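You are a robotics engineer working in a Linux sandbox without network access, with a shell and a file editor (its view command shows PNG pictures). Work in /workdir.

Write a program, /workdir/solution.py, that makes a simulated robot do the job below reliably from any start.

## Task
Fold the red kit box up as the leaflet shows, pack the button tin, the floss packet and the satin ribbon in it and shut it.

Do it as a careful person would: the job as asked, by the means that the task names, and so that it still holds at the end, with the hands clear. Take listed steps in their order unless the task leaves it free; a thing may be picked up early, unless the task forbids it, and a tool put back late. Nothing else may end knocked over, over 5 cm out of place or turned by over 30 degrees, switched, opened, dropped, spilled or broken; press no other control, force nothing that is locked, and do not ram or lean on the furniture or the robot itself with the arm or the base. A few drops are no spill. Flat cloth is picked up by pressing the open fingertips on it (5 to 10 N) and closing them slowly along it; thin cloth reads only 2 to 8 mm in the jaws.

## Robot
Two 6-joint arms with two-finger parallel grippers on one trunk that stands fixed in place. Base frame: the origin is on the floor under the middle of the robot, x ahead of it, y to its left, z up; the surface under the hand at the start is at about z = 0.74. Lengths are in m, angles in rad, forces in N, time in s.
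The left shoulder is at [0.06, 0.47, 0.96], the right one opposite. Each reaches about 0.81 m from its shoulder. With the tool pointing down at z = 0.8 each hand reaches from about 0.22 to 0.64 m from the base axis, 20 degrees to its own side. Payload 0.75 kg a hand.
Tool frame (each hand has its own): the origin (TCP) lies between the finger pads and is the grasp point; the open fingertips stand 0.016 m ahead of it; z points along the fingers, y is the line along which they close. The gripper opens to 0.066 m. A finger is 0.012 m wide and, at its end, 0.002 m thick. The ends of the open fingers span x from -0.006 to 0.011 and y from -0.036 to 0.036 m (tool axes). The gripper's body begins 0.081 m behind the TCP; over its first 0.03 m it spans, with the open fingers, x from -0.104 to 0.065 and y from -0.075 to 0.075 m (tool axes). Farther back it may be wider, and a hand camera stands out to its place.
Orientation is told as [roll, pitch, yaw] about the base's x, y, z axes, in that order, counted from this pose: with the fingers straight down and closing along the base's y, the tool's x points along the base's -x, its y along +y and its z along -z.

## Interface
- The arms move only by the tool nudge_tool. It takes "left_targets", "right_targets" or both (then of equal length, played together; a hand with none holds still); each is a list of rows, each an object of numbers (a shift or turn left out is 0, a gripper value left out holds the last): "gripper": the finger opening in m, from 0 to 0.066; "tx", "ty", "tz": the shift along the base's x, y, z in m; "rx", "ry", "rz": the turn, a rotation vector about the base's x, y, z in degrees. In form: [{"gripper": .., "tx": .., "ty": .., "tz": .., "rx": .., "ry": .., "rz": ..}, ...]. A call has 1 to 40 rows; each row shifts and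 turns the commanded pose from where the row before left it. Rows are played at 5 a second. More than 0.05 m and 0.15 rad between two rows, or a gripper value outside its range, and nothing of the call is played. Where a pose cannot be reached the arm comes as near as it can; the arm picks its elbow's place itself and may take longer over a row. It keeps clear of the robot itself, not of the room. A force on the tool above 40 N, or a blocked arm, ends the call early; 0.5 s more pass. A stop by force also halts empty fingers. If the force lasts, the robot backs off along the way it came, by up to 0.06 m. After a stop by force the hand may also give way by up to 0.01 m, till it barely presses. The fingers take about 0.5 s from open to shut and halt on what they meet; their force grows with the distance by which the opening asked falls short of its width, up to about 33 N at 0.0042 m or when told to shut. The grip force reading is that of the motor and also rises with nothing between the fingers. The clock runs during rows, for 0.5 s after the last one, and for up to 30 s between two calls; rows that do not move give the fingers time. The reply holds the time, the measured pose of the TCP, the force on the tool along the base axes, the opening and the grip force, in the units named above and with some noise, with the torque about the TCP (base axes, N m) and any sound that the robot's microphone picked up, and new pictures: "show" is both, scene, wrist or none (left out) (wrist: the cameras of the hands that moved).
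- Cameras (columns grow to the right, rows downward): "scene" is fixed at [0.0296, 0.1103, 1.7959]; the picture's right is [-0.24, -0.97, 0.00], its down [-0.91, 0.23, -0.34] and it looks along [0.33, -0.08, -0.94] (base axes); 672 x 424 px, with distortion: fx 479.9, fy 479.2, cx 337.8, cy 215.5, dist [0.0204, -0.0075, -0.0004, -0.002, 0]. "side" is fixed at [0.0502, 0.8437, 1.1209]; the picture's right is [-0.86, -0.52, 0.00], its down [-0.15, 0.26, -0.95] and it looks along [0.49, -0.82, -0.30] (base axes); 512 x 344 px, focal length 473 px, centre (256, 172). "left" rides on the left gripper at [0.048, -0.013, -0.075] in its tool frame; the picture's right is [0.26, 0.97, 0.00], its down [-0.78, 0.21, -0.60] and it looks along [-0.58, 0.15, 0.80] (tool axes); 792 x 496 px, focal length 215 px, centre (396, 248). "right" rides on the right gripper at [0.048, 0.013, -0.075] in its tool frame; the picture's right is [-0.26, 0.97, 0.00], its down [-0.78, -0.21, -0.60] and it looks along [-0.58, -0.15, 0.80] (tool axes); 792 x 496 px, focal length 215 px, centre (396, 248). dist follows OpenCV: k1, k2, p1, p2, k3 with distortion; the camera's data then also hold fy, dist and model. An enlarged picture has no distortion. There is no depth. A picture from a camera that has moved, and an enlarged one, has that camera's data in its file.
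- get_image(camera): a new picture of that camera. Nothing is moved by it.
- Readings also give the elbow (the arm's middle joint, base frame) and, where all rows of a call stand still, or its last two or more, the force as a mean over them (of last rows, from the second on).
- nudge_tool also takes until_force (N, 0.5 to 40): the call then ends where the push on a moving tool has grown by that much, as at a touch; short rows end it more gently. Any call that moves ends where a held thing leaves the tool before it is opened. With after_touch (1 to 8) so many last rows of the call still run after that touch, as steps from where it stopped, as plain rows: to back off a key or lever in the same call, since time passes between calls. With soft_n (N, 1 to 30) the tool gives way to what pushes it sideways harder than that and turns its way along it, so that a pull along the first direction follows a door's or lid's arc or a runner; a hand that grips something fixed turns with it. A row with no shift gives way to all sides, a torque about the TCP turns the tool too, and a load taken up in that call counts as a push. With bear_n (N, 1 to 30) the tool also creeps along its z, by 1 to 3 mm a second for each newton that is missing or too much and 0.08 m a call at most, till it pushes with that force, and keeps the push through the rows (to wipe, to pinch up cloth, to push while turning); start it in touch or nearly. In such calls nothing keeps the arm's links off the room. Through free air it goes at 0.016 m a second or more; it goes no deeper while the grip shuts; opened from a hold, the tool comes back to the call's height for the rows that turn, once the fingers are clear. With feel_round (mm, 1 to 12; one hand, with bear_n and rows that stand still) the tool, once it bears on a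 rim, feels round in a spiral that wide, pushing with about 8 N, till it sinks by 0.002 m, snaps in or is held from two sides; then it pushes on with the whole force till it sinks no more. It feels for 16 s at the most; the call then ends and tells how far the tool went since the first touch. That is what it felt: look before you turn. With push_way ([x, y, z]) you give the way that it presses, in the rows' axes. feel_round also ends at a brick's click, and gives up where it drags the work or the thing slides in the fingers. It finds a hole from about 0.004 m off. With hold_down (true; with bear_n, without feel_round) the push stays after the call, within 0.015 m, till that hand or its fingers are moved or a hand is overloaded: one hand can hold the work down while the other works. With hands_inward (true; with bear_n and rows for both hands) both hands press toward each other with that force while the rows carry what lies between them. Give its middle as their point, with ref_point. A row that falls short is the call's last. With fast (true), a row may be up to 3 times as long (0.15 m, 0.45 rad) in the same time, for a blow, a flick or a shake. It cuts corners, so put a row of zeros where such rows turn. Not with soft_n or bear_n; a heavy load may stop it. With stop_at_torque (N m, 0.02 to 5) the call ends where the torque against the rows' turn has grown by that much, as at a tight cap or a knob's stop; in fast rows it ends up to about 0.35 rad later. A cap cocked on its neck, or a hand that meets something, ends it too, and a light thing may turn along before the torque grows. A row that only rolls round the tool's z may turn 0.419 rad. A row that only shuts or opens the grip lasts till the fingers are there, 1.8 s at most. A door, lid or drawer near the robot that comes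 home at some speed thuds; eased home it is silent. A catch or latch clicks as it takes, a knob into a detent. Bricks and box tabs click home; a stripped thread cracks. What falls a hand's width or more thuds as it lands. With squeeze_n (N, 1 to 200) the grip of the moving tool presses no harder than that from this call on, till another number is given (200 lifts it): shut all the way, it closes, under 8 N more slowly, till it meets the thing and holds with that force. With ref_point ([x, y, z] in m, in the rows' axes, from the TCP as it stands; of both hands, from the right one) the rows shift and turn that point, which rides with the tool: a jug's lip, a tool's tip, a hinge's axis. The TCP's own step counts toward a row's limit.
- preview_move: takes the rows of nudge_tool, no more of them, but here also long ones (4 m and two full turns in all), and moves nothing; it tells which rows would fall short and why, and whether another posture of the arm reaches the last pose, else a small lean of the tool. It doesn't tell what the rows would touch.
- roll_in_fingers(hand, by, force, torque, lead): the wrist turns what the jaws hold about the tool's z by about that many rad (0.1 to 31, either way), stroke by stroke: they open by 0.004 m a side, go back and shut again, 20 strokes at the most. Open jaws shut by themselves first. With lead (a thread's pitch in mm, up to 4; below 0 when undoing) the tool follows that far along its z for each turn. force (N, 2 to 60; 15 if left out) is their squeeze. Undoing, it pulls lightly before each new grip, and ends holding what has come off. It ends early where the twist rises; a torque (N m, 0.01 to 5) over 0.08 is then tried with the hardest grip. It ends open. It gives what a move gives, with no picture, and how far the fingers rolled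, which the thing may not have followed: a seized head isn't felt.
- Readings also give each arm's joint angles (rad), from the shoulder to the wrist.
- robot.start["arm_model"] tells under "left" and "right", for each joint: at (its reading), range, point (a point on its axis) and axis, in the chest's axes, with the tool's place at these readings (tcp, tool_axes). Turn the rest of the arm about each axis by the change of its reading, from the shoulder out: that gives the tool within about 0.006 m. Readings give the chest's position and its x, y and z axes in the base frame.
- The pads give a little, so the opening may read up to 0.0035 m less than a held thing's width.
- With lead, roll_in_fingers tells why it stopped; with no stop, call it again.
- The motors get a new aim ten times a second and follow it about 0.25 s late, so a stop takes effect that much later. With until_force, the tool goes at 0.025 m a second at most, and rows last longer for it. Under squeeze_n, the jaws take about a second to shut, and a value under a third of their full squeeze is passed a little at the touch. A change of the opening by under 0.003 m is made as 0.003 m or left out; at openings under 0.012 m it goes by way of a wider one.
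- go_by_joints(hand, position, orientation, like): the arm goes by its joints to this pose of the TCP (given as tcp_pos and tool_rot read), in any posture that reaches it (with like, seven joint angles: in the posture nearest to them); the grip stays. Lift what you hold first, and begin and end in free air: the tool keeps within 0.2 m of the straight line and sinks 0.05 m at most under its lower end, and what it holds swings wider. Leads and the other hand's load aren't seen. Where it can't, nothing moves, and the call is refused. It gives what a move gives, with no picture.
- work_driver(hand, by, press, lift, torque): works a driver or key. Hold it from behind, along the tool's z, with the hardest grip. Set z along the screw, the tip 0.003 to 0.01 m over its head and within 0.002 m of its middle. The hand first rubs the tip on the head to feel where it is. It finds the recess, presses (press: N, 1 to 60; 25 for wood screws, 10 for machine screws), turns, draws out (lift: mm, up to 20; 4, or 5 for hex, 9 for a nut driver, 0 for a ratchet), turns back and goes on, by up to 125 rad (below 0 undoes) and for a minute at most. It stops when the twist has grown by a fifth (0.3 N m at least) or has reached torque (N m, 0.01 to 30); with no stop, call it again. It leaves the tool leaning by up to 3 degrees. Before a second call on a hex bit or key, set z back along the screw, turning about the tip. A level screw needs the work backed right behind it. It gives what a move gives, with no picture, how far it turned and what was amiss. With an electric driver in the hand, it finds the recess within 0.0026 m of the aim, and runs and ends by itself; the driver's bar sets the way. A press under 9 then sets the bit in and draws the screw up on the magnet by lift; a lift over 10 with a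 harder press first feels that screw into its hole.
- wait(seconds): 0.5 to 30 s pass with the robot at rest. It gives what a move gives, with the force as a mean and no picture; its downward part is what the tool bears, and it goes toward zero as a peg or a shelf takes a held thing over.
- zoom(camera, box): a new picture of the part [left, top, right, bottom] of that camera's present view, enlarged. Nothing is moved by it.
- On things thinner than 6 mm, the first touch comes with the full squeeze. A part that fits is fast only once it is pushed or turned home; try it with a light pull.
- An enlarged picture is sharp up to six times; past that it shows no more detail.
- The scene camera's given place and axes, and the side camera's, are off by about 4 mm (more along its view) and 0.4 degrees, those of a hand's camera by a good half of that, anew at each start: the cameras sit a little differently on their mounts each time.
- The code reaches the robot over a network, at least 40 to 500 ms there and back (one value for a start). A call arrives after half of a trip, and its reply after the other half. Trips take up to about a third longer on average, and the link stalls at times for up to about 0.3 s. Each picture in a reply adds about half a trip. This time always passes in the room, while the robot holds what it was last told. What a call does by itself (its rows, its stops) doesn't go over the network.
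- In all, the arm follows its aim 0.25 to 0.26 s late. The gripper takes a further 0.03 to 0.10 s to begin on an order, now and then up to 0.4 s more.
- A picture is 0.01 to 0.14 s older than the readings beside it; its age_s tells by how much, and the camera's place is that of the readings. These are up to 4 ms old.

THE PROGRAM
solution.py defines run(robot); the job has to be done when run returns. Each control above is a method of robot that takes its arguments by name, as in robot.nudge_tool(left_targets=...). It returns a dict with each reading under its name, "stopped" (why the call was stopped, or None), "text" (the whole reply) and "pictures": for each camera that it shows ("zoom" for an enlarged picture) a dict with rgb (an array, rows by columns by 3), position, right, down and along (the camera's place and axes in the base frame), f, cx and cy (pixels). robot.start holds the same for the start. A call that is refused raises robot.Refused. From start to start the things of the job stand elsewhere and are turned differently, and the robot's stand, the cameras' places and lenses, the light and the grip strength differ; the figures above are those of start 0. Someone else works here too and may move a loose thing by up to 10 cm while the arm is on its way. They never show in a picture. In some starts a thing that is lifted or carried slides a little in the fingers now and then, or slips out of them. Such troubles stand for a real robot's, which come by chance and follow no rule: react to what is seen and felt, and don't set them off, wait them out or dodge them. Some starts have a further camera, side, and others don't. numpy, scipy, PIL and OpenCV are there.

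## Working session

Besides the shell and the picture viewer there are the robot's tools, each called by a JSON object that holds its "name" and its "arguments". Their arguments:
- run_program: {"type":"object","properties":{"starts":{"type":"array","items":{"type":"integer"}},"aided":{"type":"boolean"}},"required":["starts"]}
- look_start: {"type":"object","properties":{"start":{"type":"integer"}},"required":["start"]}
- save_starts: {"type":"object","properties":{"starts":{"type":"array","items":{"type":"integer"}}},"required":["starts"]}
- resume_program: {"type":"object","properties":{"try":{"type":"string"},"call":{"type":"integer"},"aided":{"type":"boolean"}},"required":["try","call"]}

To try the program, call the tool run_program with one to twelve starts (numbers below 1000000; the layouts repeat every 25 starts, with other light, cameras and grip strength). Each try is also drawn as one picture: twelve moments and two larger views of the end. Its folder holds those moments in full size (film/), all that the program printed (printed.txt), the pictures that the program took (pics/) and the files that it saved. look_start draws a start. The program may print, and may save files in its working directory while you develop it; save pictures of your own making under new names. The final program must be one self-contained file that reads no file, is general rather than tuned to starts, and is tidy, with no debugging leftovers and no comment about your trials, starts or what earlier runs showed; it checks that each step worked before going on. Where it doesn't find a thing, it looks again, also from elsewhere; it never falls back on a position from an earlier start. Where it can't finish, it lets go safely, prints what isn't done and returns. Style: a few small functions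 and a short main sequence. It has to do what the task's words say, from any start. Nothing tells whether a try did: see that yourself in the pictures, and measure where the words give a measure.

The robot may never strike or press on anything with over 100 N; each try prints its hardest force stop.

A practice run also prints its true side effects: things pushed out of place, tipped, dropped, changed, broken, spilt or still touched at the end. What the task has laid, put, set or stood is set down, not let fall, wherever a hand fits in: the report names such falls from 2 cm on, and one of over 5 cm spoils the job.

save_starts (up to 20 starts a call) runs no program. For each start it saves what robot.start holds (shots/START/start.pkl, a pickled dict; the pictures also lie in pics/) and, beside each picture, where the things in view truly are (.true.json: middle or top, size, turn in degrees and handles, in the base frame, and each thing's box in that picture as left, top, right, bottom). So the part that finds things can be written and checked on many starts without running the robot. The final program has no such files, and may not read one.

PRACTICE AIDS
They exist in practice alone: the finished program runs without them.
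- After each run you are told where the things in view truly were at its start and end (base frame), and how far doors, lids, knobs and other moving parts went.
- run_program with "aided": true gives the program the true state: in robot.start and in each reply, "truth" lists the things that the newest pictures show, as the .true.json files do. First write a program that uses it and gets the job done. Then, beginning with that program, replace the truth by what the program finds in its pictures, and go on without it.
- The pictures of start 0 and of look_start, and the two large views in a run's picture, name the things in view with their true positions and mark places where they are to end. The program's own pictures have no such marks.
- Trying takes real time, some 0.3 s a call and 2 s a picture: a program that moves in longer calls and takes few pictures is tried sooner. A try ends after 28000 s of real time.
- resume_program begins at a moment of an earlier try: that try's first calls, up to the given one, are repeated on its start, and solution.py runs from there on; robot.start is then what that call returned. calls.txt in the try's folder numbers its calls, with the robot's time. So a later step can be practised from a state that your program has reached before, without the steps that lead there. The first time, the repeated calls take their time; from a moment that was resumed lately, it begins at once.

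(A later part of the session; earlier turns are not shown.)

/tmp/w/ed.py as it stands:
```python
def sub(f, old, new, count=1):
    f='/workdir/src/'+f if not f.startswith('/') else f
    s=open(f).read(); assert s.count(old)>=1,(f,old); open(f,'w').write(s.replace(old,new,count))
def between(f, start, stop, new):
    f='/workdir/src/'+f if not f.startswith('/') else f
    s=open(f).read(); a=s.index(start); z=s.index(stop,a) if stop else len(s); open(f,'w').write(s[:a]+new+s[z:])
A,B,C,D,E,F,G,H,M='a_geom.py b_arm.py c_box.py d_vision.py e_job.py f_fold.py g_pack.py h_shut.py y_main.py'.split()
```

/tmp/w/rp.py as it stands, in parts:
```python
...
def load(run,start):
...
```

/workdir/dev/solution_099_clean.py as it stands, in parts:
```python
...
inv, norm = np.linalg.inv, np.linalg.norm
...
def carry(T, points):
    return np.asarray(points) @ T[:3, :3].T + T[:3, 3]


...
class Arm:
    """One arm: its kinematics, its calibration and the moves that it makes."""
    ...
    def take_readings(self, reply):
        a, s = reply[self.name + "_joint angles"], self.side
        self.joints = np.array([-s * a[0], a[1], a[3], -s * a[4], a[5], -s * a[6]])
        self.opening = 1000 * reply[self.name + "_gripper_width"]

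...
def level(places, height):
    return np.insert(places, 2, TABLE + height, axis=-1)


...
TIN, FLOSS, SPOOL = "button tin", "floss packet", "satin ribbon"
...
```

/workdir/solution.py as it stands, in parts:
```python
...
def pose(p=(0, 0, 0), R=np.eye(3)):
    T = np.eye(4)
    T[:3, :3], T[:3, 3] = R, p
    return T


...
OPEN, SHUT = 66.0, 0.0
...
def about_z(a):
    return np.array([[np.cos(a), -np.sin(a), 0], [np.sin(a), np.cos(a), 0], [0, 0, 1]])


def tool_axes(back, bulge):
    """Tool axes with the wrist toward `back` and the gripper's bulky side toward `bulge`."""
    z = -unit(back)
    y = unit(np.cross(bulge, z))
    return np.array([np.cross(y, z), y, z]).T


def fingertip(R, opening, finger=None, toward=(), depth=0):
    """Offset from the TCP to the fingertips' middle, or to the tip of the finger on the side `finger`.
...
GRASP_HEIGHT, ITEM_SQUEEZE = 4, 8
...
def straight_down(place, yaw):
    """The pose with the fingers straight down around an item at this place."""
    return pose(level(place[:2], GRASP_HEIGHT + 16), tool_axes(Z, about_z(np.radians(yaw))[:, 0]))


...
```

View /tmp/w/f.png

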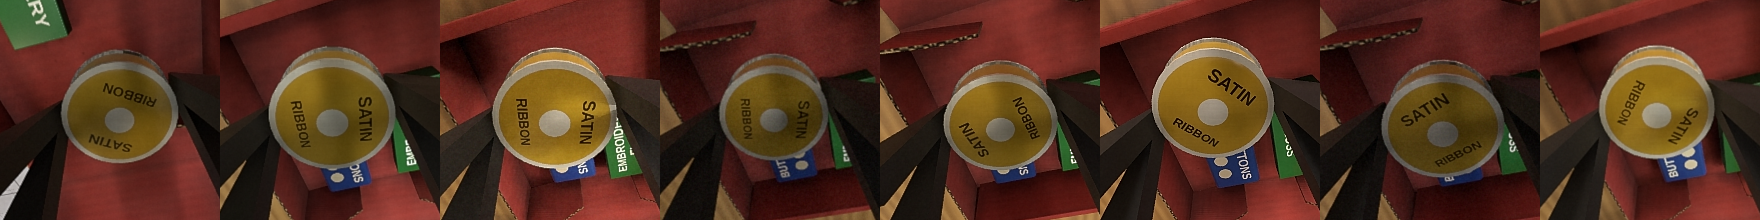

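```bash
cd /workdir; cat > /tmp/w/held2.py <<'E'
import pickle,glob,json,re
exec(open('/workdir/dev/solution_099_clean.py').read())
np.set_printoptions(precision=1,suppress=True)
for d in sorted(glob.glob('/workdir/runs/102_*')):
    snaps,looks,calls=pickle.load(open(d+'/dev.pkl','rb')); st,arms,_,_=pickle.loads(snaps['ribbon'][1]); C={c[0]:c for c in calls}
    a=Arm.__new__(Arm); a.__dict__.update(arms[1])
    for n,x,y in re.findall(r'#(\d+) ribbon \[ *(\S+) +(\S+) .*close_in',open(d+'/printed.txt').read()):
        n=int(n); g=[k for k in (n+2,n+3) if C[k][2].get('squeeze_n')==8]
        if not g: continue
        a.take_readings(C[n-1][3]); T0=a.tool; a.take_readings(C[g[0]-1][3]); T1=a.tool; a.take_readings(C[g[0]][3]); T2=a.tool
        tr=lambda k:carry(st['G'],1000*np.array([t for t in C[k][3]['truth'] if t['name']==SPOOL][0]['centre']))
        e=level(np.array([float(x),float(y)]),9); m=next(k for k in range(g[0],999) if C[k][1]=='get_image'); a.take_readings(C[m-1][3])
        print(d[-3:],n,'est in tool: above',carry(inv(T0),e)[:2],'down',carry(inv(T1),e),'shut',carry(inv(T2),e)[:2],'| true at shut',carry(inv(T2),tr(n))[:2],'later',carry(inv(a.tool),tr(m)),round(a.opening))
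E
python3 /tmp/w/held2.py
```

```text
203 36 est in tool: above [-1.5  0.9] down [-0.8 -0.  10.5] shut [-0.6 -0.1] | true at shut [1.9 0.8] later [3.7 0.2 9.3] 49
203 526 est in tool: above [ 0.7 -1.5] down [-1.7  0.6  9.6] shut [-1.7  0.6] | true at shut [3.3 2.6] later [-1.3 -1.8 11.1] 49
208 476 est in tool: above [ 0.2 -1.9] down [ 0.6 -1.3 10.6] shut [-2.2 -0.5] | true at shut [-5.1  0. ] later [-5.1 -0.8 68.8] 66
208 504 est in tool: above [ 1.  -1.6] down [ 2.2 -1.3 11.9] shut [ 0.2 -2.3] | true at shut [1.2 1.5] later [1.5 0.5 7.3] 49
209 468 est in tool: above [-0.5 -2. ] down [-0.5 -0.8 10.3] shut [-0.6 -0.4] | true at shut [-0.7 -1. ] later [-1.6  0.  71.2] 66
209 496 est in tool: above [-0.5 -0.2] down [-0.5 -0.4 10.8] shut [-1.5 -1.8] | true at shut [ 0.6 -0. ] later [0.9 0.2 6.1] 49
210 36 est in tool: above [ 0.1 -1.6] down [-0.2 -2.4  9.8] shut [-2.  -1.8] | true at shut [-3.3 -2.6] later [-2.5  0.3  8. ] 49
210 485 est in tool: above [ 1.6 -2.5] down [-1.1  0.8 10.9] shut [-3.2  1.7] | true at shut [-4.2  2.1] later [-0.8  0.6 12.1] 49
213 36 est in tool: above [ 1.  -2.3] down [-0.2  0.3 11.1] shut [-0.7  1.9] | true at shut [0.3 1.2] later [ 1.9 -0.3  8.3] 49
213 423 est in tool: above [ 1.2 -1.9] down [-0.1  1.9 11.2] shut [-2.2  3.2] | true at shut [0.9 1.9] later [-2.7 -0.4  7.3] 49
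220 450 est in tool: above [1.3 2.8] down [-2.1 -0.5 10. ] shut [-2.2 -1.4] | true at shut [-0.8 -2.3] later [-3.7 -0.2 72.5] 66
220 478 est in tool: above [-0.1  0.4] down [ 1.6  1.4 14.9] shut [2.2 2. ] | true at shut [4.2 3. ] later [ 4.2 -0.3 12.9] 49
221 511 est in tool: above [ 0.4 -2. ] down [-0.9 -2.4  8.2] shut [-2.6 -2.1] | true at shut [-7.3  0. ] later [-3.4  1.1  6.1] 49
222 463 est in tool: above [-0.4 -0.1] down [-1.  -0.8 11.8] shut [-1.9 -0.6] | true at shut [-0.7 -1.3] later [-2.7  0.3 71.7] 66
222 491 est in tool: above [-0.8 -3.4] down [ 1.1  3.  15.3] shut [1.5 2.8] | true at shut [2.8 2.8] later [ 3.2 -0.  12.9] 49
```

```bash
cd /workdir; cat > /tmp/w/e104.py <<'EOF'
exec(open('/tmp/w/ed.py').read())
sub(G,'''    return pose(level(place[:2], GRASP_HEIGHT + 16), tool_axes(Z, about_z(np.radians(yaw))[:, 0]))
''','''    R = tool_axes(Z, about_z(np.radians(yaw))[:, 0])
    return pose(level(place[:2], GRASP_HEIGHT) - fingertip(R, SHUT), R)
''')
EOF
python3 /tmp/w/e104.py; export OMP_NUM_THREADS=1 OPENBLAS_NUM_THREADS=1; for a in "1 12 -8" "-1 12 -8"; do set -- $a; python3 dev/check.py $1 /tmp/w/s5q.py $2 $3 2>&1 | grep -B1 -v '^==' | tail -8 & done; wait; cat src/[a-y]_*.py > solution.py; python3 -m pyflakes solution.py 2>&1 | head -3; awk 'length>120' solution.py; python3 -c "import solution"; rm -rf __pycache__; cp solution.py dev/solution_103_clean.py; cp -r src dev/src_103; wc -l solution.py
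```

```text
== shut the box
clock 1264
== shut the box
clock 1284
python3.13: No module named pyflakes
1877 solution.py
```

{"name": "run_program", "arguments": {"starts": [223,224,225,226,227,228,229,230,231,232,233,234]}}

```text
start 223: the program ran to its end; ended at 1359 s after 488 calls; force stops 0; side effects: none; picture: runs/103_start223/film.png
truly, at the start (base frame, m): red kit box middle [0.351, 0.123, 0.741], turned -148.0 degrees; button tin middle [0.552, 0.337, 0.749], turned 50.0 degrees; red kit box inside top [0.352, 0.122, 0.742], turned -148.0 degrees; floss packet middle [0.442, 0.335, 0.749], turned -166.0 degrees; satin ribbon middle [0.268, -0.306, 0.749], turned 142.0 degrees; red kit box right back ear middle [0.32, -0.027, 0.741], turned to 0.0 degrees (shut 90.0, open 0.0); red kit box right lid wing middle [0.387, -0.117, 0.741], turned to 0.0 degrees (shut 90.0, open 0.0); red kit box back wall middle [0.411, 0.029, 0.741], turned to -0.0 degrees (shut 90.0, open 0.0); red kit box lid middle [0.468, -0.061, 0.741], turned to 0.0 degrees (shut 90.0, open 0.0); red kit box right side middle [0.261, 0.065, 0.741], turned to -0.0 degrees (shut 90.0, open 0.0); red kit box lid flap middle [0.523, -0.148, 0.741], turned to 0.0 degrees (shut 90.0, open 0.0); red kit box left back ear middle [0.5, 0.087, 0.741], turned to 0.0 degrees (shut 90.0, open 0.0); red kit box left lid wing middle [0.553, -0.012, 0.741], turned to 0.0 degrees (shut 90.0, open 0.0); red kit box left front ear middle [0.382, 0.274, 0.741], turned to -0.0 degrees (shut 90.0, open 0.0); red kit box front wall middle [0.292, 0.216, 0.741], turned to -0.0 degrees (shut 90.0, open 0.0); red kit box wall top middle [0.277, 0.24, 0.741], turned to -0.0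 degrees (shut 90.0, open 0.0)
truly, at the end (base frame, m): red kit box middle [0.396, 0.005, 0.741], turned -177.0 degrees; button tin middle [0.421, 0.032, 0.751], turned 93.0 degrees; red kit box inside top [0.396, 0.004, 0.742], turned -177.0 degrees; floss packet middle [0.365, 0.022, 0.751], turned -87.0 degrees; corner post middle [0.27, -0.85, 0.793], turned -90.0 degrees; red kit box wall top middle [0.392, 0.087, 0.793], turned to 92.1 degrees (shut 90.0, open 0.0)
truly, parts that move: red kit box right back ear turns from 90 (shut) to 0 (open) degrees: 0 at the start, -26.4 to 164.5 on the way, 96.2 at the end; red kit box right lid wing turns from 90 (shut) to 0 (open) degrees: 0 at the start, 0 to 157.7 on the way, 93.7 at the end; red kit box back wall turns from 90 (shut) to 0 (open) degrees: -0 at the start, -2.5 to 90.6 on the way, 88.4 at the end; red kit box lid turns from 90 (shut) to 0 (open) degrees: 0 at the start, -1.6 to 92.4 on the way, 92.4 at the end; red kit box right side turns from 90 (shut) to 0 (open) degrees: -0 at the start, -0 to 148.5 on the way, 89.4 at the end; red kit box lid flap turns from 90 (shut) to 0 (open) degrees: 0 at the start, -14.7 to 120.7 on the way, 87.6 at the end; red kit box left back ear turns from 90 (shut) to 0 (open) degrees: 0 at the start, -9.4 to 165.4 on the way, 96.1 at the end; red kit box left lid wing turns from 90 (shut) to 0 (open) degrees: 0 at the start, 0 to 151.5 on the way, 89.8 at the end
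The box is folded, packed and shut.

start 224: the program ran to its end; ended at 1262 s after 484 calls; force stops 0; side effects: none; picture: runs/103_start224/film.png
truly, at the start (base frame, m): red kit box middle [0.364, 0.127, 0.741], turned -151.0 degrees; button tin middle [0.338, 0.31, 0.751], turned 2.0 degrees; red kit box inside top [0.365, 0.126, 0.742], turned -151.0 degrees; floss packet middle [0.292, 0.423, 0.749], turned -30.0 degrees; satin ribbon middle [0.396, -0.279, 0.749], turned -40.0 degrees; red kit box left front ear middle [0.403, 0.276, 0.741], turned to -0.0 degrees (shut 90.0, open 0.0); red kit box right back ear middle [0.325, -0.021, 0.741], turned to 0.0 degrees (shut 90.0, open 0.0); red kit box inner wall middle [0.282, 0.272, 0.741], turned to -0.0 degrees (shut 90.0, open 0.0); red kit box wall top middle [0.296, 0.248, 0.741], turned to -0.0 degrees (shut 90.0, open 0.0); red kit box right side middle [0.271, 0.074, 0.741], turned to -0.0 degrees (shut 90.0, open 0.0); red kit box front wall middle [0.31, 0.223, 0.741], turned to -0.0 degrees (shut 90.0, open 0.0); red kit box left side middle [0.458, 0.179, 0.741], turned to 0.0 degrees (shut 90.0, open 0.0); red kit box back wall middle [0.419, 0.03, 0.741], turned to 0.0 degrees (shut 90.0, open 0.0); red kit box right lid wing middle [0.388, -0.114, 0.741], turned to 0.0 degrees (shut 90.0, open 0.0); red kit box right front ear middle [0.217, 0.172, 0.741], turned to -0.0 degrees (shut 90.0, open 0.0); red kit box lid middle [0.471, -0.063, 0.741], turned to 0.0 degrees (shut 90.0, open 0.0)
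truly, at the end (base frame, m): red kit box middle [0.402, 0.002, 0.741], turned -180.0 degrees; button tin middle [0.43, 0.032, 0.751], turned 91.0 degrees; red kit box inside top [0.402, 0.001, 0.742], turned -180.0 degrees; floss packet middle [0.371, 0.024, 0.751], turned -87.0 degrees; satin ribbon middle [0.423, -0.037, 0.751], turned -131.0 degrees; corner post middle [0.32, -0.85, 0.793], turned -90.0 degrees; red kit box right front ear middle [0.35, 0.084, 0.767], turned to 89.6 degrees (shut 90.0, open 0.0); red kit box wall top middle [0.401, 0.084, 0.793], turned to 94.8 degrees (shut 90.0, open 0.0)
truly, parts that move: red kit box left front ear turns from 90 (shut) to 0 (open) degrees: -0 at the start, -10.9 to 132.8 on the way, 89.6 at the end; red kit box right back ear turns from 90 (shut) to 0 (open) degrees: 0 at the start, -27.7 to 166 on the way, 97.1 at the end; red kit box inner wall turns from 90 (shut) to 0 (open) degrees: -0 at the start, -0.1 to 105 on the way, 84.4 at the end; red kit box wall top turns from 90 (shut) to 0 (open) degrees: -0 at the start, -0 to 113.7 on the way, 94.8 at the end; red kit box right side turns from 90 (shut) to 0 (open) degrees: -0 at the start, -0 to 149.6 on the way, 89.6 at the end; red kit box front wall turns from 90 (shut) to 0 (open) degrees: -0 at the start, -0 to 90.5 on the way, 89.5 at the end; red kit box left side turns from 90 (shut) to 0 (open) degrees: 0 at the start, 0 to 143 on the way, 89.6 at the end; red kit box back wall turns from 90 (shut) to 0 (open) degrees: 0 at the start, -1.2 to 90.6 on the way, 88.4 at the end
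The box is folded, packed and shut.

start 225: the program ran to its end; ended at 1437 s after 499 calls; force stops 0; side effects: none; picture: runs/103_start225/film.png
truly, at the start (base frame, m): red kit box middle [0.405, 0.036, 0.741], turned 175.0 degrees; button tin middle [0.358, 0.318, 0.749], turned 24.0 degrees; red kit box inside top [0.405, 0.035, 0.742], turned 175.0 degrees; floss packet middle [0.544, 0.387, 0.749], turned -134.0 degrees; satin ribbon middle [0.414, -0.467, 0.749], turned -1.0 degrees; red kit box inner wall middle [0.42, 0.203, 0.741], turned to -0.0 degrees (shut 90.0, open 0.0); red kit box wall top middle [0.417, 0.175, 0.741], turned to -0.0 degrees (shut 90.0, open 0.0); red kit box front wall middle [0.415, 0.146, 0.741], turned to -0.0 degrees (shut 90.0, open 0.0); red kit box right front ear middle [0.309, 0.156, 0.741], turned to -0.0 degrees (shut 90.0, open 0.0); red kit box left front ear middle [0.521, 0.138, 0.741], turned to -0.0 degrees (shut 90.0, open 0.0); red kit box right back ear middle [0.289, -0.064, 0.741], turned to 0.0 degrees (shut 90.0, open 0.0); red kit box back wall middle [0.396, -0.074, 0.741], turned to -0.0 degrees (shut 90.0, open 0.0); red kit box right lid wing middle [0.288, -0.176, 0.741], turned to 0.0 degrees (shut 90.0, open 0.0); red kit box lid middle [0.386, -0.181, 0.741], turned to 0.0 degrees (shut 90.0, open 0.0); red kit box right side middle [0.299, 0.045, 0.741], turned to -0.0 degrees (shut 90.0, open 0.0); red kit box left side middle [0.512, 0.027, 0.741], turned to -0.0 degrees (shut 90.0, open 0.0)
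truly, at the end (base frame, m): red kit box middle [0.404, 0.004, 0.741], turned -179.0 degrees; button tin middle [0.43, 0.036, 0.751], turned 91.0 degrees; red kit box inside top [0.404, 0.003, 0.742], turned -179.0 degrees; floss packet middle [0.373, 0.026, 0.751], turned -89.0 degrees; satin ribbon middle [0.427, -0.033, 0.751], turned -91.0 degrees; red kit box wall top middle [0.402, 0.087, 0.793], turned to 96.1 degrees (shut 90.0, open 0.0); red kit box right front ear middle [0.351, 0.086, 0.767], turned to 89.6 degrees (shut 90.0, open 0.0)
truly, parts that move: red kit box inner wall turns from 90 (shut) to 0 (open) degrees: -0 at the start, -0.1 to 92.2 on the way, 83.1 at the end; red kit box wall top turns from 90 (shut) to 0 (open) degrees: -0 at the start, -0 to 111.2 on the way, 96.1 at the end; red kit box front wall turns from 90 (shut) to 0 (open) degrees: -0 at the start, -0 to 90.5 on the way, 89.5 at the end; red kit box right front ear turns from 90 (shut) to 0 (open) degrees: -0 at the start, -27 to 132.8 on the way, 89.6 at the end; red kit box left front ear turns from 90 (shut) to 0 (open) degrees: -0 at the start, -8.8 to 133.2 on the way, 89.6 at the end; red kit box right back ear turns from 90 (shut) to 0 (open) degrees: 0 at the start, -26.9 to 164.9 on the way, 97.4 at the end; red kit box back wall turns from 90 (shut) to 0 (open) degrees: -0 at the start, -0.8 to 90.6 on the way, 88.5 at the end; red kit box right lid wing turns from 90 (shut) to 0 (open) degrees: 0 at the start, 0 to 158.8 on the way, 94.4 at the end
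Trouble: the inner doesn't come up
The box is folded, packed and shut.

start 226: the program ran to its end; ended at 1332 s after 459 calls; force stops 0; side effects: none; picture: runs/103_start226/film.png
truly, at the start (base frame, m): red kit box middle [0.461, 0.03, 0.741], turned -174.0 degrees; button tin middle [0.603, 0.357, 0.749], turned 53.0 degrees; red kit box inside top [0.461, 0.029, 0.742], turned -174.0 degrees; floss packet middle [0.401, 0.294, 0.749], turned -65.0 degrees; satin ribbon middle [0.402, -0.429, 0.749], turned -56.0 degrees; red kit box right back ear middle [0.367, -0.09, 0.741], turned to 0.0 degrees (shut 90.0, open 0.0); red kit box inner wall middle [0.444, 0.196, 0.741], turned to -0.0 degrees (shut 90.0, open 0.0); red kit box right front ear middle [0.343, 0.13, 0.741], turned to -0.0 degrees (shut 90.0, open 0.0); red kit box wall top middle [0.447, 0.169, 0.741], turned to -0.0 degrees (shut 90.0, open 0.0); red kit box right lid wing middle [0.387, -0.2, 0.741], turned to 0.0 degrees (shut 90.0, open 0.0); red kit box front wall middle [0.45, 0.14, 0.741], turned to -0.0 degrees (shut 90.0, open 0.0); red kit box right side middle [0.355, 0.019, 0.741], turned to -0.0 degrees (shut 90.0, open 0.0); red kit box back wall middle [0.473, -0.08, 0.741], turned to -0.0 degrees (shut 90.0, open 0.0); red kit box lid middle [0.484, -0.186, 0.741], turned to 0.0 degrees (shut 90.0, open 0.0); red kit box left front ear middle [0.556, 0.152, 0.741], turned to -0.0 degrees (shut 90.0, open 0.0); red kit box lid flap middle [0.495, -0.289, 0.741], turned to 0.0 degrees (shut 90.0, open 0.0)
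truly, at the end (base frame, m): red kit box middle [0.405, 0.0, 0.741], turned 179.0 degrees; button tin middle [0.432, 0.027, 0.751], turned 90.0 degrees; red kit box inside top [0.405, -0.001, 0.742], turned 179.0 degrees; floss packet middle [0.376, 0.023, 0.751], turned 89.0 degrees; satin ribbon middle [0.427, -0.041, 0.751], turned 33.0 degrees; red kit box right front ear middle [0.354, 0.083, 0.767], turned to 89.6 degrees (shut 90.0, open 0.0); red kit box wall top middle [0.406, 0.082, 0.793], turned to 93.9 degrees (shut 90.0, open 0.0)
truly, parts that move: red kit box right back ear turns from 90 (shut) to 0 (open) degrees: 0 at the start, -25.2 to 163.9 on the way, 96.3 at the end; red kit box inner wall turns from 90 (shut) to 0 (open) degrees: -0 at the start, -0.1 to 102.6 on the way, 85.3 at the end; red kit box right front ear turns from 90 (shut) to 0 (open) degrees: -0 at the start, -25.3 to 133.1 on the way, 89.6 at the end; red kit box wall top turns from 90 (shut) to 0 (open) degrees: -0 at the start, -0 to 107.6 on the way, 93.9 at the end; red kit box right lid wing turns from 90 (shut) to 0 (open) degrees: 0 at the start, 0 to 156.5 on the way, 93 at the end; red kit box front wall turns from 90 (shut) to 0 (open) degrees: -0 at the start, -0 to 90.5 on the way, 89.5 at the end; red kit box right side turns from 90 (shut) to 0 (open) degrees: -0 at the start, -0 to 148.1 on the way, 89.5 at the end; red kit box back wall turns from 90 (shut) to 0 (open) degrees: -0 at the start, -0.8 to 90.6 on the way, 88.3 at the end
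The box is folded, packed and shut.

start 227: the program ran to its end; ended at 1356 s after 439 calls; force stops 0; side effects: none; picture: runs/103_start227/film.png
truly, at the start (base frame, m): red kit box middle [0.369, 0.084, 0.741], turned 161.0 degrees; button tin middle [0.514, 0.343, 0.749], turned -37.0 degrees; red kit box inside top [0.369, 0.083, 0.742], turned 161.0 degrees; floss packet middle [0.376, 0.35, 0.749], turned -64.0 degrees; satin ribbon middle [0.601, -0.417, 0.749], turned -30.0 degrees; red kit box back wall middle [0.333, -0.02, 0.741], turned to -0.0 degrees (shut 90.0, open 0.0); red kit box lid middle [0.298, -0.121, 0.741], turned to -0.0 degrees (shut 90.0, open 0.0); red kit box left back ear middle [0.434, -0.054, 0.741], turned to 0.0 degrees (shut 90.0, open 0.0); red kit box left lid wing middle [0.389, -0.157, 0.741], turned to 0.0 degrees (shut 90.0, open 0.0); red kit box right back ear middle [0.232, 0.016, 0.741], turned to 0.0 degrees (shut 90.0, open 0.0); red kit box right lid wing middle [0.204, -0.093, 0.741], turned to 0.0 degrees (shut 90.0, open 0.0); red kit box left side middle [0.47, 0.049, 0.741], turned to -0.0 degrees (shut 90.0, open 0.0); red kit box lid flap middle [0.264, -0.218, 0.741], turned to 0.0 degrees (shut 90.0, open 0.0); red kit box right side middle [0.268, 0.12, 0.741], turned to -0.0 degrees (shut 90.0, open 0.0); red kit box right front ear middle [0.305, 0.225, 0.741], turned to -0.0 degrees (shut 90.0, open 0.0); red kit box inner wall middle [0.424, 0.242, 0.741], turned to -0.0 degrees (shut 90.0, open 0.0)
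truly, at the end (base frame, m): red kit box middle [0.404, -0.002, 0.741], turned 180.0 degrees; button tin middle [0.429, 0.03, 0.751], turned -91.0 degrees; red kit box inside top [0.404, -0.003, 0.742], turned 180.0 degrees; floss packet middle [0.372, 0.021, 0.751], turned -90.0 degrees; satin ribbon middle [0.425, -0.046, 0.751], turned 61.0 degrees; corner post middle [0.37, -0.85, 0.793], turned -90.0 degrees
truly, parts that move: red kit box back wall turns from 90 (shut) to 0 (open) degrees: -0 at the start, -0.7 to 90.6 on the way, 88.5 at the end; red kit box lid turns from 90 (shut) to 0 (open) degrees: -0 at the start, -1.5 to 92.9 on the way, 92.9 at the end; red kit box left back ear turns from 90 (shut) to 0 (open) degrees: 0 at the start, -4.5 to 165.9 on the way, 97.2 at the end; red kit box left lid wing turns from 90 (shut) to 0 (open) degrees: 0 at the start, 0 to 149.8 on the way, 88.9 at the end; red kit box right back ear turns from 90 (shut) to 0 (open) degrees: 0 at the start, -22.4 to 164.5 on the way, 97.2 at the end; red kit box right lid wing turns from 90 (shut) to 0 (open) degrees: 0 at the start, 0 to 155.3 on the way, 92.3 at the end; red kit box left side turns from 90 (shut) to 0 (open) degrees: -0 at the start, -0 to 139.8 on the way, 89.6 at the end; red kit box lid flap turns from 90 (shut) to 0 (open) degrees: 0 at the start, -15.1 to 118.2 on the way, 87.1 at the end
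The box is folded, packed and shut.

start 228: the program ran to its end; ended at 1409 s after 513 calls; force stops 0; side effects: none; picture: runs/103_start228/film.png
truly, at the start (base frame, m): red kit box middle [0.502, 0.2, 0.741], turned 161.0 degrees; button tin middle [0.6, 0.382, 0.751], turned 104.0 degrees; red kit box inside top [0.501, 0.199, 0.742], turned 161.0 degrees; floss packet middle [0.718, 0.428, 0.749], turned -29.0 degrees; satin ribbon middle [0.455, -0.302, 0.749], turned -123.0 degrees; red kit box right front ear middle [0.437, 0.34, 0.741], turned to -0.0 degrees (shut 90.0, open 0.0); red kit box front wall middle [0.537, 0.305, 0.741], turned to -0.0 degrees (shut 90.0, open 0.0); red kit box wall top middle [0.547, 0.332, 0.741], turned to -0.0 degrees (shut 90.0, open 0.0); red kit box right side middle [0.4, 0.235, 0.741], turned to -0.0 degrees (shut 90.0, open 0.0); red kit box right lid wing middle [0.337, 0.022, 0.741], turned to 0.0 degrees (shut 90.0, open 0.0); red kit box lid flap middle [0.398, -0.103, 0.741], turned to 0.0 degrees (shut 90.0, open 0.0); red kit box inner wall middle [0.556, 0.358, 0.741], turned to -0.0 degrees (shut 90.0, open 0.0); red kit box lid middle [0.431, -0.006, 0.741], turned to 0.0 degrees (shut 90.0, open 0.0); red kit box left lid wing middle [0.523, -0.041, 0.741], turned to 0.0 degrees (shut 90.0, open 0.0); red kit box left front ear middle [0.639, 0.271, 0.741], turned to -0.0 degrees (shut 90.0, open 0.0); red kit box right back ear middle [0.365, 0.131, 0.741], turned to 0.0 degrees (shut 90.0, open 0.0)
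truly, at the end (base frame, m): red kit box middle [0.401, 0.005, 0.741], turned -179.0 degrees; button tin middle [0.426, 0.036, 0.751], turned 91.0 degrees; red kit box inside top [0.401, 0.004, 0.742], turned -179.0 degrees; floss packet middle [0.371, 0.025, 0.751], turned -89.0 degrees; satin ribbon middle [0.424, -0.037, 0.751], turned -33.0 degrees; corner post middle [0.42, -0.8, 0.793], turned -90.0 degrees; red kit box right front ear middle [0.348, 0.087, 0.767], turned to 89.6 degrees (shut 90.0, open 0.0); red kit box wall top middle [0.4, 0.088, 0.793], turned to 94.1 degrees (shut 90.0, open 0.0)
truly, parts that move: red kit box right front ear turns from 90 (shut) to 0 (open) degrees: -0 at the start, -27.7 to 133.5 on the way, 89.6 at the end; red kit box front wall turns from 90 (shut) to 0 (open) degrees: -0 at the start, -0 to 90.5 on the way, 89.5 at the end; red kit box wall top turns from 90 (shut) to 0 (open) degrees: -0 at the start, -0 to 118.2 on the way, 94.1 at the end; red kit box right side turns from 90 (shut) to 0 (open) degrees: -0 at the start, -0 to 149.7 on the way, 89.6 at the end; red kit box right lid wing turns from 90 (shut) to 0 (open) degrees: 0 at the start, 0 to 156.9 on the way, 93.2 at the end; red kit box lid flap turns from 90 (shut) to 0 (open) degrees: 0 at the start, -15.1 to 124.4 on the way, 87.4 at the end; red kit box inner wall turns from 90 (shut) to 0 (open) degrees: -0 at the start, -0.2 to 103.7 on the way, 85.1 at the end; red kit box lid turns from 90 (shut) to 0 (open) degrees: 0 at the start, -1.2 to 92.6 on the way, 92.6 at the end
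The box is folded, packed and shut.

start 229: the program ran to its end; ended at 1324 s after 490 calls; force stops 0; side effects: none; picture: runs/103_start229/film.png
truly, at the start (base frame, m): red kit box middle [0.46, 0.158, 0.741], turned 160.0 degrees; button tin middle [0.624, 0.293, 0.75], turned 162.0 degrees; red kit box inside top [0.46, 0.156, 0.742], turned 160.0 degrees; floss packet middle [0.367, 0.383, 0.749], turned 165.0 degrees; satin ribbon middle [0.441, -0.322, 0.749], turned 167.0 degrees; red kit box right lid wing middle [0.291, -0.016, 0.741], turned to 0.0 degrees (shut 90.0, open 0.0); red kit box right front ear middle [0.399, 0.299, 0.741], turned to -0.0 degrees (shut 90.0, open 0.0); red kit box wall top middle [0.508, 0.288, 0.741], turned to 0.0 degrees (shut 90.0, open 0.0); red kit box front wall middle [0.499, 0.261, 0.741], turned to -0.0 degrees (shut 90.0, open 0.0); red kit box inner wall middle [0.518, 0.314, 0.741], turned to 0.0 degrees (shut 90.0, open 0.0); red kit box lid middle [0.384, -0.047, 0.741], turned to 0.0 degrees (shut 90.0, open 0.0); red kit box right back ear middle [0.322, 0.092, 0.741], turned to 0.0 degrees (shut 90.0, open 0.0); red kit box right side middle [0.36, 0.195, 0.741], turned to -0.0 degrees (shut 90.0, open 0.0); red kit box lid flap middle [0.348, -0.143, 0.741], turned to 0.0 degrees (shut 90.0, open 0.0); red kit box back wall middle [0.421, 0.054, 0.741], turned to -0.0 degrees (shut 90.0, open 0.0); red kit box left front ear middle [0.599, 0.225, 0.741], turned to 0.0 degrees (shut 90.0, open 0.0)
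truly, at the end (base frame, m): red kit box middle [0.407, 0.006, 0.741], turned 180.0 degrees; button tin middle [0.434, 0.038, 0.751], turned 89.0 degrees; red kit box inside top [0.407, 0.005, 0.742], turned 180.0 degrees; floss packet middle [0.379, 0.033, 0.751], turned 90.0 degrees; satin ribbon middle [0.426, -0.033, 0.751], turned -102.0 degrees; corner post middle [0.37, -0.85, 0.793], turned -90.0 degrees; red kit box right front ear middle [0.356, 0.089, 0.767], turned to 89.6 degrees (shut 90.0, open 0.0); red kit box wall top middle [0.408, 0.089, 0.793], turned to 93.5 degrees (shut 90.0, open 0.0)
truly, parts that move: red kit box right lid wing turns from 90 (shut) to 0 (open) degrees: 0 at the start, 0 to 158 on the way, 93.9 at the end; red kit box right front ear turns from 90 (shut) to 0 (open) degrees: -0 at the start, -32.4 to 131.4 on the way, 89.6 at the end; red kit box wall top turns from 90 (shut) to 0 (open) degrees: 0 at the start, -0.1 to 114 on the way, 93.5 at the end; red kit box front wall turns from 90 (shut) to 0 (open) degrees: -0 at the start, -0 to 90.5 on the way, 89.5 at the end; red kit box inner wall turns from 90 (shut) to 0 (open) degrees: 0 at the start, -0.1 to 106 on the way, 85.7 at the end; red kit box lid turns from 90 (shut) to 0 (open) degrees: 0 at the start, -1.6 to 92.8 on the way, 92.8 at the end; red kit box right back ear turns from 90 (shut) to 0 (open) degrees: 0 at the start, -32.3 to 164.5 on the way, 96.9 at the end; red kit box right side turns from 90 (shut) to 0 (open) degrees: -0 at the start, -0 to 151.1 on the way, 89.5 at the end
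The box is folded, packed and shut.

start 230: the program ran to its end; ended at 1306 s after 499 calls; force stops 0; side effects: none; picture: runs/103_start230/film.png
truly, at the start (base frame, m): red kit box middle [0.452, 0.09, 0.741], turned 4.0 degrees; button tin middle [0.322, 0.495, 0.749], turned 65.0 degrees; red kit box inside top [0.452, 0.091, 0.742], turned 4.0 degrees; floss packet middle [0.47, 0.531, 0.749], turned 169.0 degrees; satin ribbon middle [0.466, -0.221, 0.749], turned 75.0 degrees; corner post middle [0.32, -0.75, 0.793], turned -90.0 degrees; door panel middle [0.436, -0.775, 0.793], turned -90.0 degrees; window panel middle [0.544, -0.775, 0.793], turned -90.0 degrees; corner post middle [0.32, -0.81, 0.793], turned -90.0 degrees; red kit box lid flap middle [0.428, 0.41, 0.741], turned to 0.0 degrees (shut 90.0, open 0.0); red kit box lid middle [0.436, 0.307, 0.741], turned to 0.0 degrees (shut 90.0, open 0.0); red kit box left lid wing middle [0.338, 0.304, 0.741], turned to 0.0 degrees (shut 90.0, open 0.0); red kit box right lid wing middle [0.534, 0.318, 0.741], turned to 0.0 degrees (shut 90.0, open 0.0); corner post middle [0.32, -0.87, 0.793], turned -90.0 degrees; window panel middle [0.436, -0.895, 0.793], turned -90.0 degrees; red kit box back wall middle [0.444, 0.201, 0.741], turned to -0.0 degrees (shut 90.0, open 0.0)
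truly, at the end (base frame, m): red kit box middle [0.396, 0.001, 0.741], turned -1.0 degrees; button tin middle [0.425, 0.029, 0.751], turned 90.0 degrees; red kit box inside top [0.396, 0.002, 0.742], turned -1.0 degrees; floss packet middle [0.364, 0.025, 0.751], turned 89.0 degrees; satin ribbon middle [0.416, -0.039, 0.751], turned -11.0 degrees; corner post middle [0.32, -0.75, 0.793], turned -90.0 degrees; corner post middle [0.32, -0.81, 0.793], turned -90.0 degrees; door panel middle [0.436, -0.775, 0.793], turned -90.0 degrees; corner post middle [0.32, -0.87, 0.793], turned -90.0 degrees
truly, parts that move: red kit box lid flap turns from 90 (shut) to 0 (open) degrees: 0 at the start, -15.7 to 121.1 on the way, 86.5 at the end; red kit box lid turns from 90 (shut) to 0 (open) degrees: 0 at the start, -1.6 to 93.4 on the way, 93.4 at the end; red kit box left lid wing turns from 90 (shut) to 0 (open) degrees: 0 at the start, 0 to 157.6 on the way, 93.6 at the end; red kit box right lid wing turns from 90 (shut) to 0 (open) degrees: 0 at the start, 0 to 151.1 on the way, 89.5 at the end; red kit box back wall turns from 90 (shut) to 0 (open) degrees: -0 at the start, -0.6 to 90.6 on the way, 88.4 at the end; red kit box left back ear turns from 90 (shut) to 0 (open) degrees: 0 at the start, -27.7 to 166.2 on the way, 96.8 at the end; red kit box right back ear turns from 90 (shut) to 0 (open) degrees: 0 at the start, -7.2 to 166.1 on the way, 96.8 at the end; red kit box left side turns from 90 (shut) to 0 (open) degrees: -0 at the start, -0 to 148.9 on the way, 89.7 at the end
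Trouble: stopped in row 6 (left hand): the held thing left the tool; the commanded pose is now the measured one
The box is folded, packed and shut.

start 231: the program ran to its end; ended at 1392 s after 481 calls; force stops 0; side effects: none; picture: runs/103_start231/film.png
truly, at the start (base frame, m): red kit box middle [0.443, -0.066, 0.741], turned 5.0 degrees; button tin middle [0.654, 0.322, 0.749], turned 73.0 degrees; red kit box inside top [0.442, -0.065, 0.742], turned 5.0 degrees; floss packet middle [0.349, 0.343, 0.749], turned 29.0 degrees; satin ribbon middle [0.47, -0.402, 0.749], turned 156.0 degrees; red kit box left front ear middle [0.346, -0.187, 0.741], turned to -0.0 degrees (shut 90.0, open 0.0); red kit box left side middle [0.336, -0.075, 0.741], turned to -0.0 degrees (shut 90.0, open 0.0); red kit box front wall middle [0.452, -0.177, 0.741], turned to -0.0 degrees (shut 90.0, open 0.0); red kit box left lid wing middle [0.326, 0.146, 0.741], turned to 0.0 degrees (shut 90.0, open 0.0); red kit box wall top middle [0.454, -0.205, 0.741], turned to -0.0 degrees (shut 90.0, open 0.0); red kit box inner wall middle [0.457, -0.233, 0.741], turned to -0.0 degrees (shut 90.0, open 0.0); red kit box lid middle [0.424, 0.151, 0.741], turned to 0.0 degrees (shut 90.0, open 0.0); red kit box left back ear middle [0.327, 0.034, 0.741], turned to 0.0 degrees (shut 90.0, open 0.0); red kit box lid flap middle [0.416, 0.253, 0.741], turned to 0.0 degrees (shut 90.0, open 0.0); red kit box back wall middle [0.433, 0.044, 0.741], turned to -0.0 degrees (shut 90.0, open 0.0); red kit box right front ear middle [0.558, -0.168, 0.741], turned to -0.0 degrees (shut 90.0, open 0.0)
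truly, at the end (base frame, m): red kit box middle [0.39, 0.009, 0.741], turned 0.0 degrees; button tin middle [0.418, 0.04, 0.751], turned 90.0 degrees; red kit box inside top [0.39, 0.01, 0.742], turned 0.0 degrees; floss packet middle [0.362, 0.031, 0.751], turned 90.0 degrees; satin ribbon middle [0.41, -0.034, 0.751], turned -113.0 degrees; red kit box left back ear middle [0.337, 0.088, 0.767], turned to 97.3 degrees (shut 90.0, open 0.0)
truly, parts that move: red kit box left front ear turns from 90 (shut) to 0 (open) degrees: -0 at the start, -27.7 to 133.2 on the way, 89.6 at the end; red kit box left side turns from 90 (shut) to 0 (open) degrees: -0 at the start, -0 to 149.7 on the way, 89.7 at the end; red kit box front wall turns from 90 (shut) to 0 (open) degrees: -0 at the start, -0 to 90.5 on the way, 89.5 at the end; red kit box left lid wing turns from 90 (shut) to 0 (open) degrees: 0 at the start, 0 to 158.9 on the way, 94.5 at the end; red kit box wall top turns from 90 (shut) to 0 (open) degrees: -0 at the start, -0 to 112.1 on the way, 95.9 at the end; red kit box inner wall turns from 90 (shut) to 0 (open) degrees: -0 at the start, -0.1 to 92.1 on the way, 83.3 at the end; red kit box lid turns from 90 (shut) to 0 (open) degrees: 0 at the start, -1.4 to 93.4 on the way, 93.4 at the end; red kit box left back ear turns from 90 (shut) to 0 (open) degrees: 0 at the start, -27.7 to 166.2 on the way, 97.3 at the end
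The box is folded, packed and shut.

start 232: the program ran to its end; ended at 1189 s after 446 calls; force stops 0; side effects: none; picture: runs/103_start232/film.png
truly, at the start (base frame, m): red kit box middle [0.459, 0.08, 0.741], turned -176.0 degrees; button tin middle [0.623, 0.315, 0.749], turned -178.0 degrees; red kit box inside top [0.459, 0.078, 0.742], turned -176.0 degrees; floss packet middle [0.488, 0.352, 0.749], turned -9.0 degrees; satin ribbon middle [0.565, -0.452, 0.749], turned 145.0 degrees; red kit box inner wall middle [0.446, 0.246, 0.741], turned to -0.0 degrees (shut 90.0, open 0.0); red kit box wall top middle [0.448, 0.218, 0.741], turned to -0.0 degrees (shut 90.0, open 0.0); red kit box front wall middle [0.45, 0.19, 0.741], turned to -0.0 degrees (shut 90.0, open 0.0); red kit box right front ear middle [0.343, 0.183, 0.741], turned to -0.0 degrees (shut 90.0, open 0.0); red kit box left front ear middle [0.556, 0.199, 0.741], turned to -0.0 degrees (shut 90.0, open 0.0); red kit box right back ear middle [0.361, -0.038, 0.741], turned to 0.0 degrees (shut 90.0, open 0.0); red kit box right lid wing middle [0.378, -0.149, 0.741], turned to 0.0 degrees (shut 90.0, open 0.0); red kit box back wall middle [0.467, -0.031, 0.741], turned to -0.0 degrees (shut 90.0, open 0.0); red kit box lid middle [0.475, -0.137, 0.741], turned to 0.0 degrees (shut 90.0, open 0.0); red kit box right side middle [0.352, 0.071, 0.741], turned to -0.0 degrees (shut 90.0, open 0.0); red kit box left side middle [0.565, 0.088, 0.741], turned to -0.0 degrees (shut 90.0, open 0.0)
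truly, at the end (base frame, m): red kit box middle [0.401, 0.009, 0.741], turned -178.0 degrees; button tin middle [0.427, 0.042, 0.751], turned -89.0 degrees; red kit box inside top [0.401, 0.008, 0.742], turned -178.0 degrees; floss packet middle [0.368, 0.032, 0.751], turned -88.0 degrees; satin ribbon middle [0.422, -0.032, 0.751], turned 56.0 degrees; red kit box wall top middle [0.398, 0.092, 0.793], turned to 95.1 degrees (shut 90.0, open 0.0); red kit box right front ear middle [0.346, 0.09, 0.767], turned to 89.6 degrees (shut 90.0, open 0.0)
truly, parts that move: red kit box inner wall turns from 90 (shut) to 0 (open) degrees: -0 at the start, -0.1 to 91.9 on the way, 84.1 at the end; red kit box wall top turns from 90 (shut) to 0 (open) degrees: -0 at the start, -0 to 110.6 on the way, 95.1 at the end; red kit box front wall turns from 90 (shut) to 0 (open) degrees: -0 at the start, -0 to 90.5 on the way, 89.5 at the end; red kit box right front ear turns from 90 (shut) to 0 (open) degrees: -0 at the start, -28.3 to 133.7 on the way, 89.6 at the end; red kit box left front ear turns from 90 (shut) to 0 (open) degrees: -0 at the start, -4.9 to 131.3 on the way, 89.6 at the end; red kit box right back ear turns from 90 (shut) to 0 (open) degrees: 0 at the start, -28.2 to 164.8 on the way, 96.8 at the end; red kit box right lid wing turns from 90 (shut) to 0 (open) degrees: 0 at the start, 0 to 158.8 on the way, 94.3 at the end; red kit box back wall turns from 90 (shut) to 0 (open) degrees: -0 at the start, -1 to 90.6 on the way, 88.4 at the end
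The box is folded, packed and shut.

start 233: the program ran to its end; ended at 1360 s after 495 calls; force stops 0; side effects: none; picture: runs/103_start233/film.png
truly, at the start (base frame, m): red kit box middle [0.357, 0.119, 0.741], turned -40.0 degrees; button tin middle [0.32, 0.353, 0.749], turned 16.0 degrees; red kit box inside top [0.358, 0.12, 0.742], turned -40.0 degrees; floss packet middle [0.385, 0.513, 0.749], turned -75.0 degrees; satin ribbon middle [0.573, -0.221, 0.749], turned 169.0 degrees; red kit box right front ear middle [0.367, -0.035, 0.741], turned to -0.0 degrees (shut 90.0, open 0.0); red kit box front wall middle [0.286, 0.034, 0.741], turned to -0.0 degrees (shut 90.0, open 0.0); red kit box wall top middle [0.268, 0.013, 0.741], turned to -0.0 degrees (shut 90.0, open 0.0); red kit box inner wall middle [0.25, -0.009, 0.741], turned to -0.0 degrees (shut 90.0, open 0.0); red kit box right side middle [0.439, 0.05, 0.741], turned to -0.0 degrees (shut 90.0, open 0.0); red kit box left lid wing middle [0.425, 0.352, 0.741], turned to 0.0 degrees (shut 90.0, open 0.0); red kit box left front ear middle [0.204, 0.102, 0.741], turned to -0.0 degrees (shut 90.0, open 0.0); red kit box left back ear middle [0.346, 0.272, 0.741], turned to 0.0 degrees (shut 90.0, open 0.0); red kit box lid middle [0.497, 0.286, 0.741], turned to 0.0 degrees (shut 90.0, open 0.0); red kit box left side middle [0.275, 0.188, 0.741], turned to -0.0 degrees (shut 90.0, open 0.0); red kit box right back ear middle [0.51, 0.134, 0.741], turned to 0.0 degrees (shut 90.0, open 0.0)
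truly, at the end (base frame, m): red kit box middle [0.401, -0.012, 0.741], turned -1.0 degrees; button tin middle [0.43, 0.014, 0.751], turned 89.0 degrees; red kit box inside top [0.401, -0.011, 0.742], turned -1.0 degrees; floss packet middle [0.375, 0.002, 0.751], turned -90.0 degrees; satin ribbon middle [0.422, -0.057, 0.751], turned 79.0 degrees; corner post middle [0.32, -0.75, 0.793], turned -90.0 degrees; corner post middle [0.32, -0.81, 0.793], turned -90.0 degrees; door panel middle [0.436, -0.775, 0.793], turned -90.0 degrees; red kit box wall top middle [0.399, -0.095, 0.793], turned to 91.7 degrees (shut 90.0, open 0.0); corner post middle [0.32, -0.87, 0.793], turned -90.0 degrees
truly, parts that move: red kit box right front ear turns from 90 (shut) to 0 (open) degrees: -0 at the start, -4.7 to 131.2 on the way, 89.6 at the end; red kit box front wall turns from 90 (shut) to 0 (open) degrees: -0 at the start, -0 to 90.5 on the way, 89.5 at the end; red kit box wall top turns from 90 (shut) to 0 (open) degrees: -0 at the start, -0 to 111.4 on the way, 91.7 at the end; red kit box inner wall turns from 90 (shut) to 0 (open) degrees: -0 at the start, -0.1 to 108.4 on the way, 87.5 at the end; red kit box right side turns from 90 (shut) to 0 (open) degrees: -0 at the start, -0 to 139.9 on the way, 89.6 at the end; red kit box left lid wing turns from 90 (shut) to 0 (open) degrees: 0 at the start, 0 to 154.3 on the way, 91.6 at the end; red kit box left front ear turns from 90 (shut) to 0 (open) degrees: -0 at the start, -27.7 to 131.7 on the way, 89.6 at the end; red kit box left back ear turns from 90 (shut) to 0 (open) degrees: 0 at the start, -27.7 to 164.9 on the way, 94.9 at the end
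The box is folded, packed and shut.

start 234: the program ran to its end; ended at 1268 s after 471 calls; force stops 0; side effects: none; picture: runs/103_start234/film.png
truly, at the start (base frame, m): red kit box middle [0.436, -0.056, 0.741], turned 11.0 degrees; button tin middle [0.652, 0.386, 0.749], turned 138.0 degrees; red kit box inside top [0.435, -0.055, 0.742], turned 11.0 degrees; floss packet middle [0.439, 0.378, 0.749], turned 170.0 degrees; satin ribbon middle [0.473, -0.321, 0.749], turned -15.0 degrees; red kit box left side middle [0.33, -0.075, 0.741], turned to 0.0 degrees (shut 90.0, open 0.0); red kit box lid flap middle [0.377, 0.259, 0.741], turned to 0.0 degrees (shut 90.0, open 0.0); red kit box left back ear middle [0.31, 0.033, 0.741], turned to 0.0 degrees (shut 90.0, open 0.0); red kit box lid middle [0.396, 0.158, 0.741], turned to 0.0 degrees (shut 90.0, open 0.0); red kit box left front ear middle [0.351, -0.185, 0.741], turned to -0.0 degrees (shut 90.0, open 0.0); red kit box left lid wing middle [0.298, 0.144, 0.741], turned to 0.0 degrees (shut 90.0, open 0.0); red kit box back wall middle [0.415, 0.053, 0.741], turned to -0.0 degrees (shut 90.0, open 0.0); red kit box front wall middle [0.456, -0.165, 0.741], turned to -0.0 degrees (shut 90.0, open 0.0); red kit box right lid wing middle [0.491, 0.18, 0.741], turned to 0.0 degrees (shut 90.0, open 0.0); red kit box wall top middle [0.461, -0.193, 0.741], turned to -0.0 degrees (shut 90.0, open 0.0); red kit box inner wall middle [0.466, -0.22, 0.741], turned to -0.0 degrees (shut 90.0, open 0.0)
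truly, at the end (base frame, m): red kit box middle [0.406, -0.013, 0.741], turned -3.0 degrees; button tin middle [0.436, 0.018, 0.751], turned 87.0 degrees; red kit box inside top [0.406, -0.012, 0.742], turned -3.0 degrees; floss packet middle [0.377, 0.009, 0.751], turned -92.0 degrees; satin ribbon middle [0.425, -0.054, 0.751], turned 73.0 degrees; red kit box wall top middle [0.402, -0.095, 0.793], turned to 89.7 degrees (shut 90.0, open 0.0); red kit box left front ear middle [0.35, -0.093, 0.767], turned to 89.6 degrees (shut 90.0, open 0.0); red kit box front wall middle [0.402, -0.098, 0.767], turned to 89.5 degrees (shut 90.0, open 0.0)
truly, parts that move: red kit box left side turns from 90 (shut) to 0 (open) degrees: 0 at the start, 0 to 150.1 on the way, 89.3 at the end; red kit box lid flap turns from 90 (shut) to 0 (open) degrees: 0 at the start, -15.6 to 124.6 on the way, 88.1 at the end; red kit box left back ear turns from 90 (shut) to 0 (open) degrees: 0 at the start, -27.7 to 164.8 on the way, 95.3 at the end; red kit box lid turns from 90 (shut) to 0 (open) degrees: 0 at the start, -1.4 to 92 on the way, 92 at the end; red kit box left front ear turns from 90 (shut) to 0 (open) degrees: -0 at the start, -27.7 to 133.5 on the way, 89.6 at the end; red kit box left lid wing turns from 90 (shut) to 0 (open) degrees: 0 at the start, 0 to 159.6 on the way, 94.9 at the end; red kit box back wall turns from 90 (shut) to 0 (open) degrees: -0 at the start, -1.4 to 90.6 on the way, 88.9 at the end; red kit box front wall turns from 90 (shut) to 0 (open) degrees: -0 at the start, -0 to 90.5 on the way, 89.5 at the end
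The box is folded, packed and shut.
```

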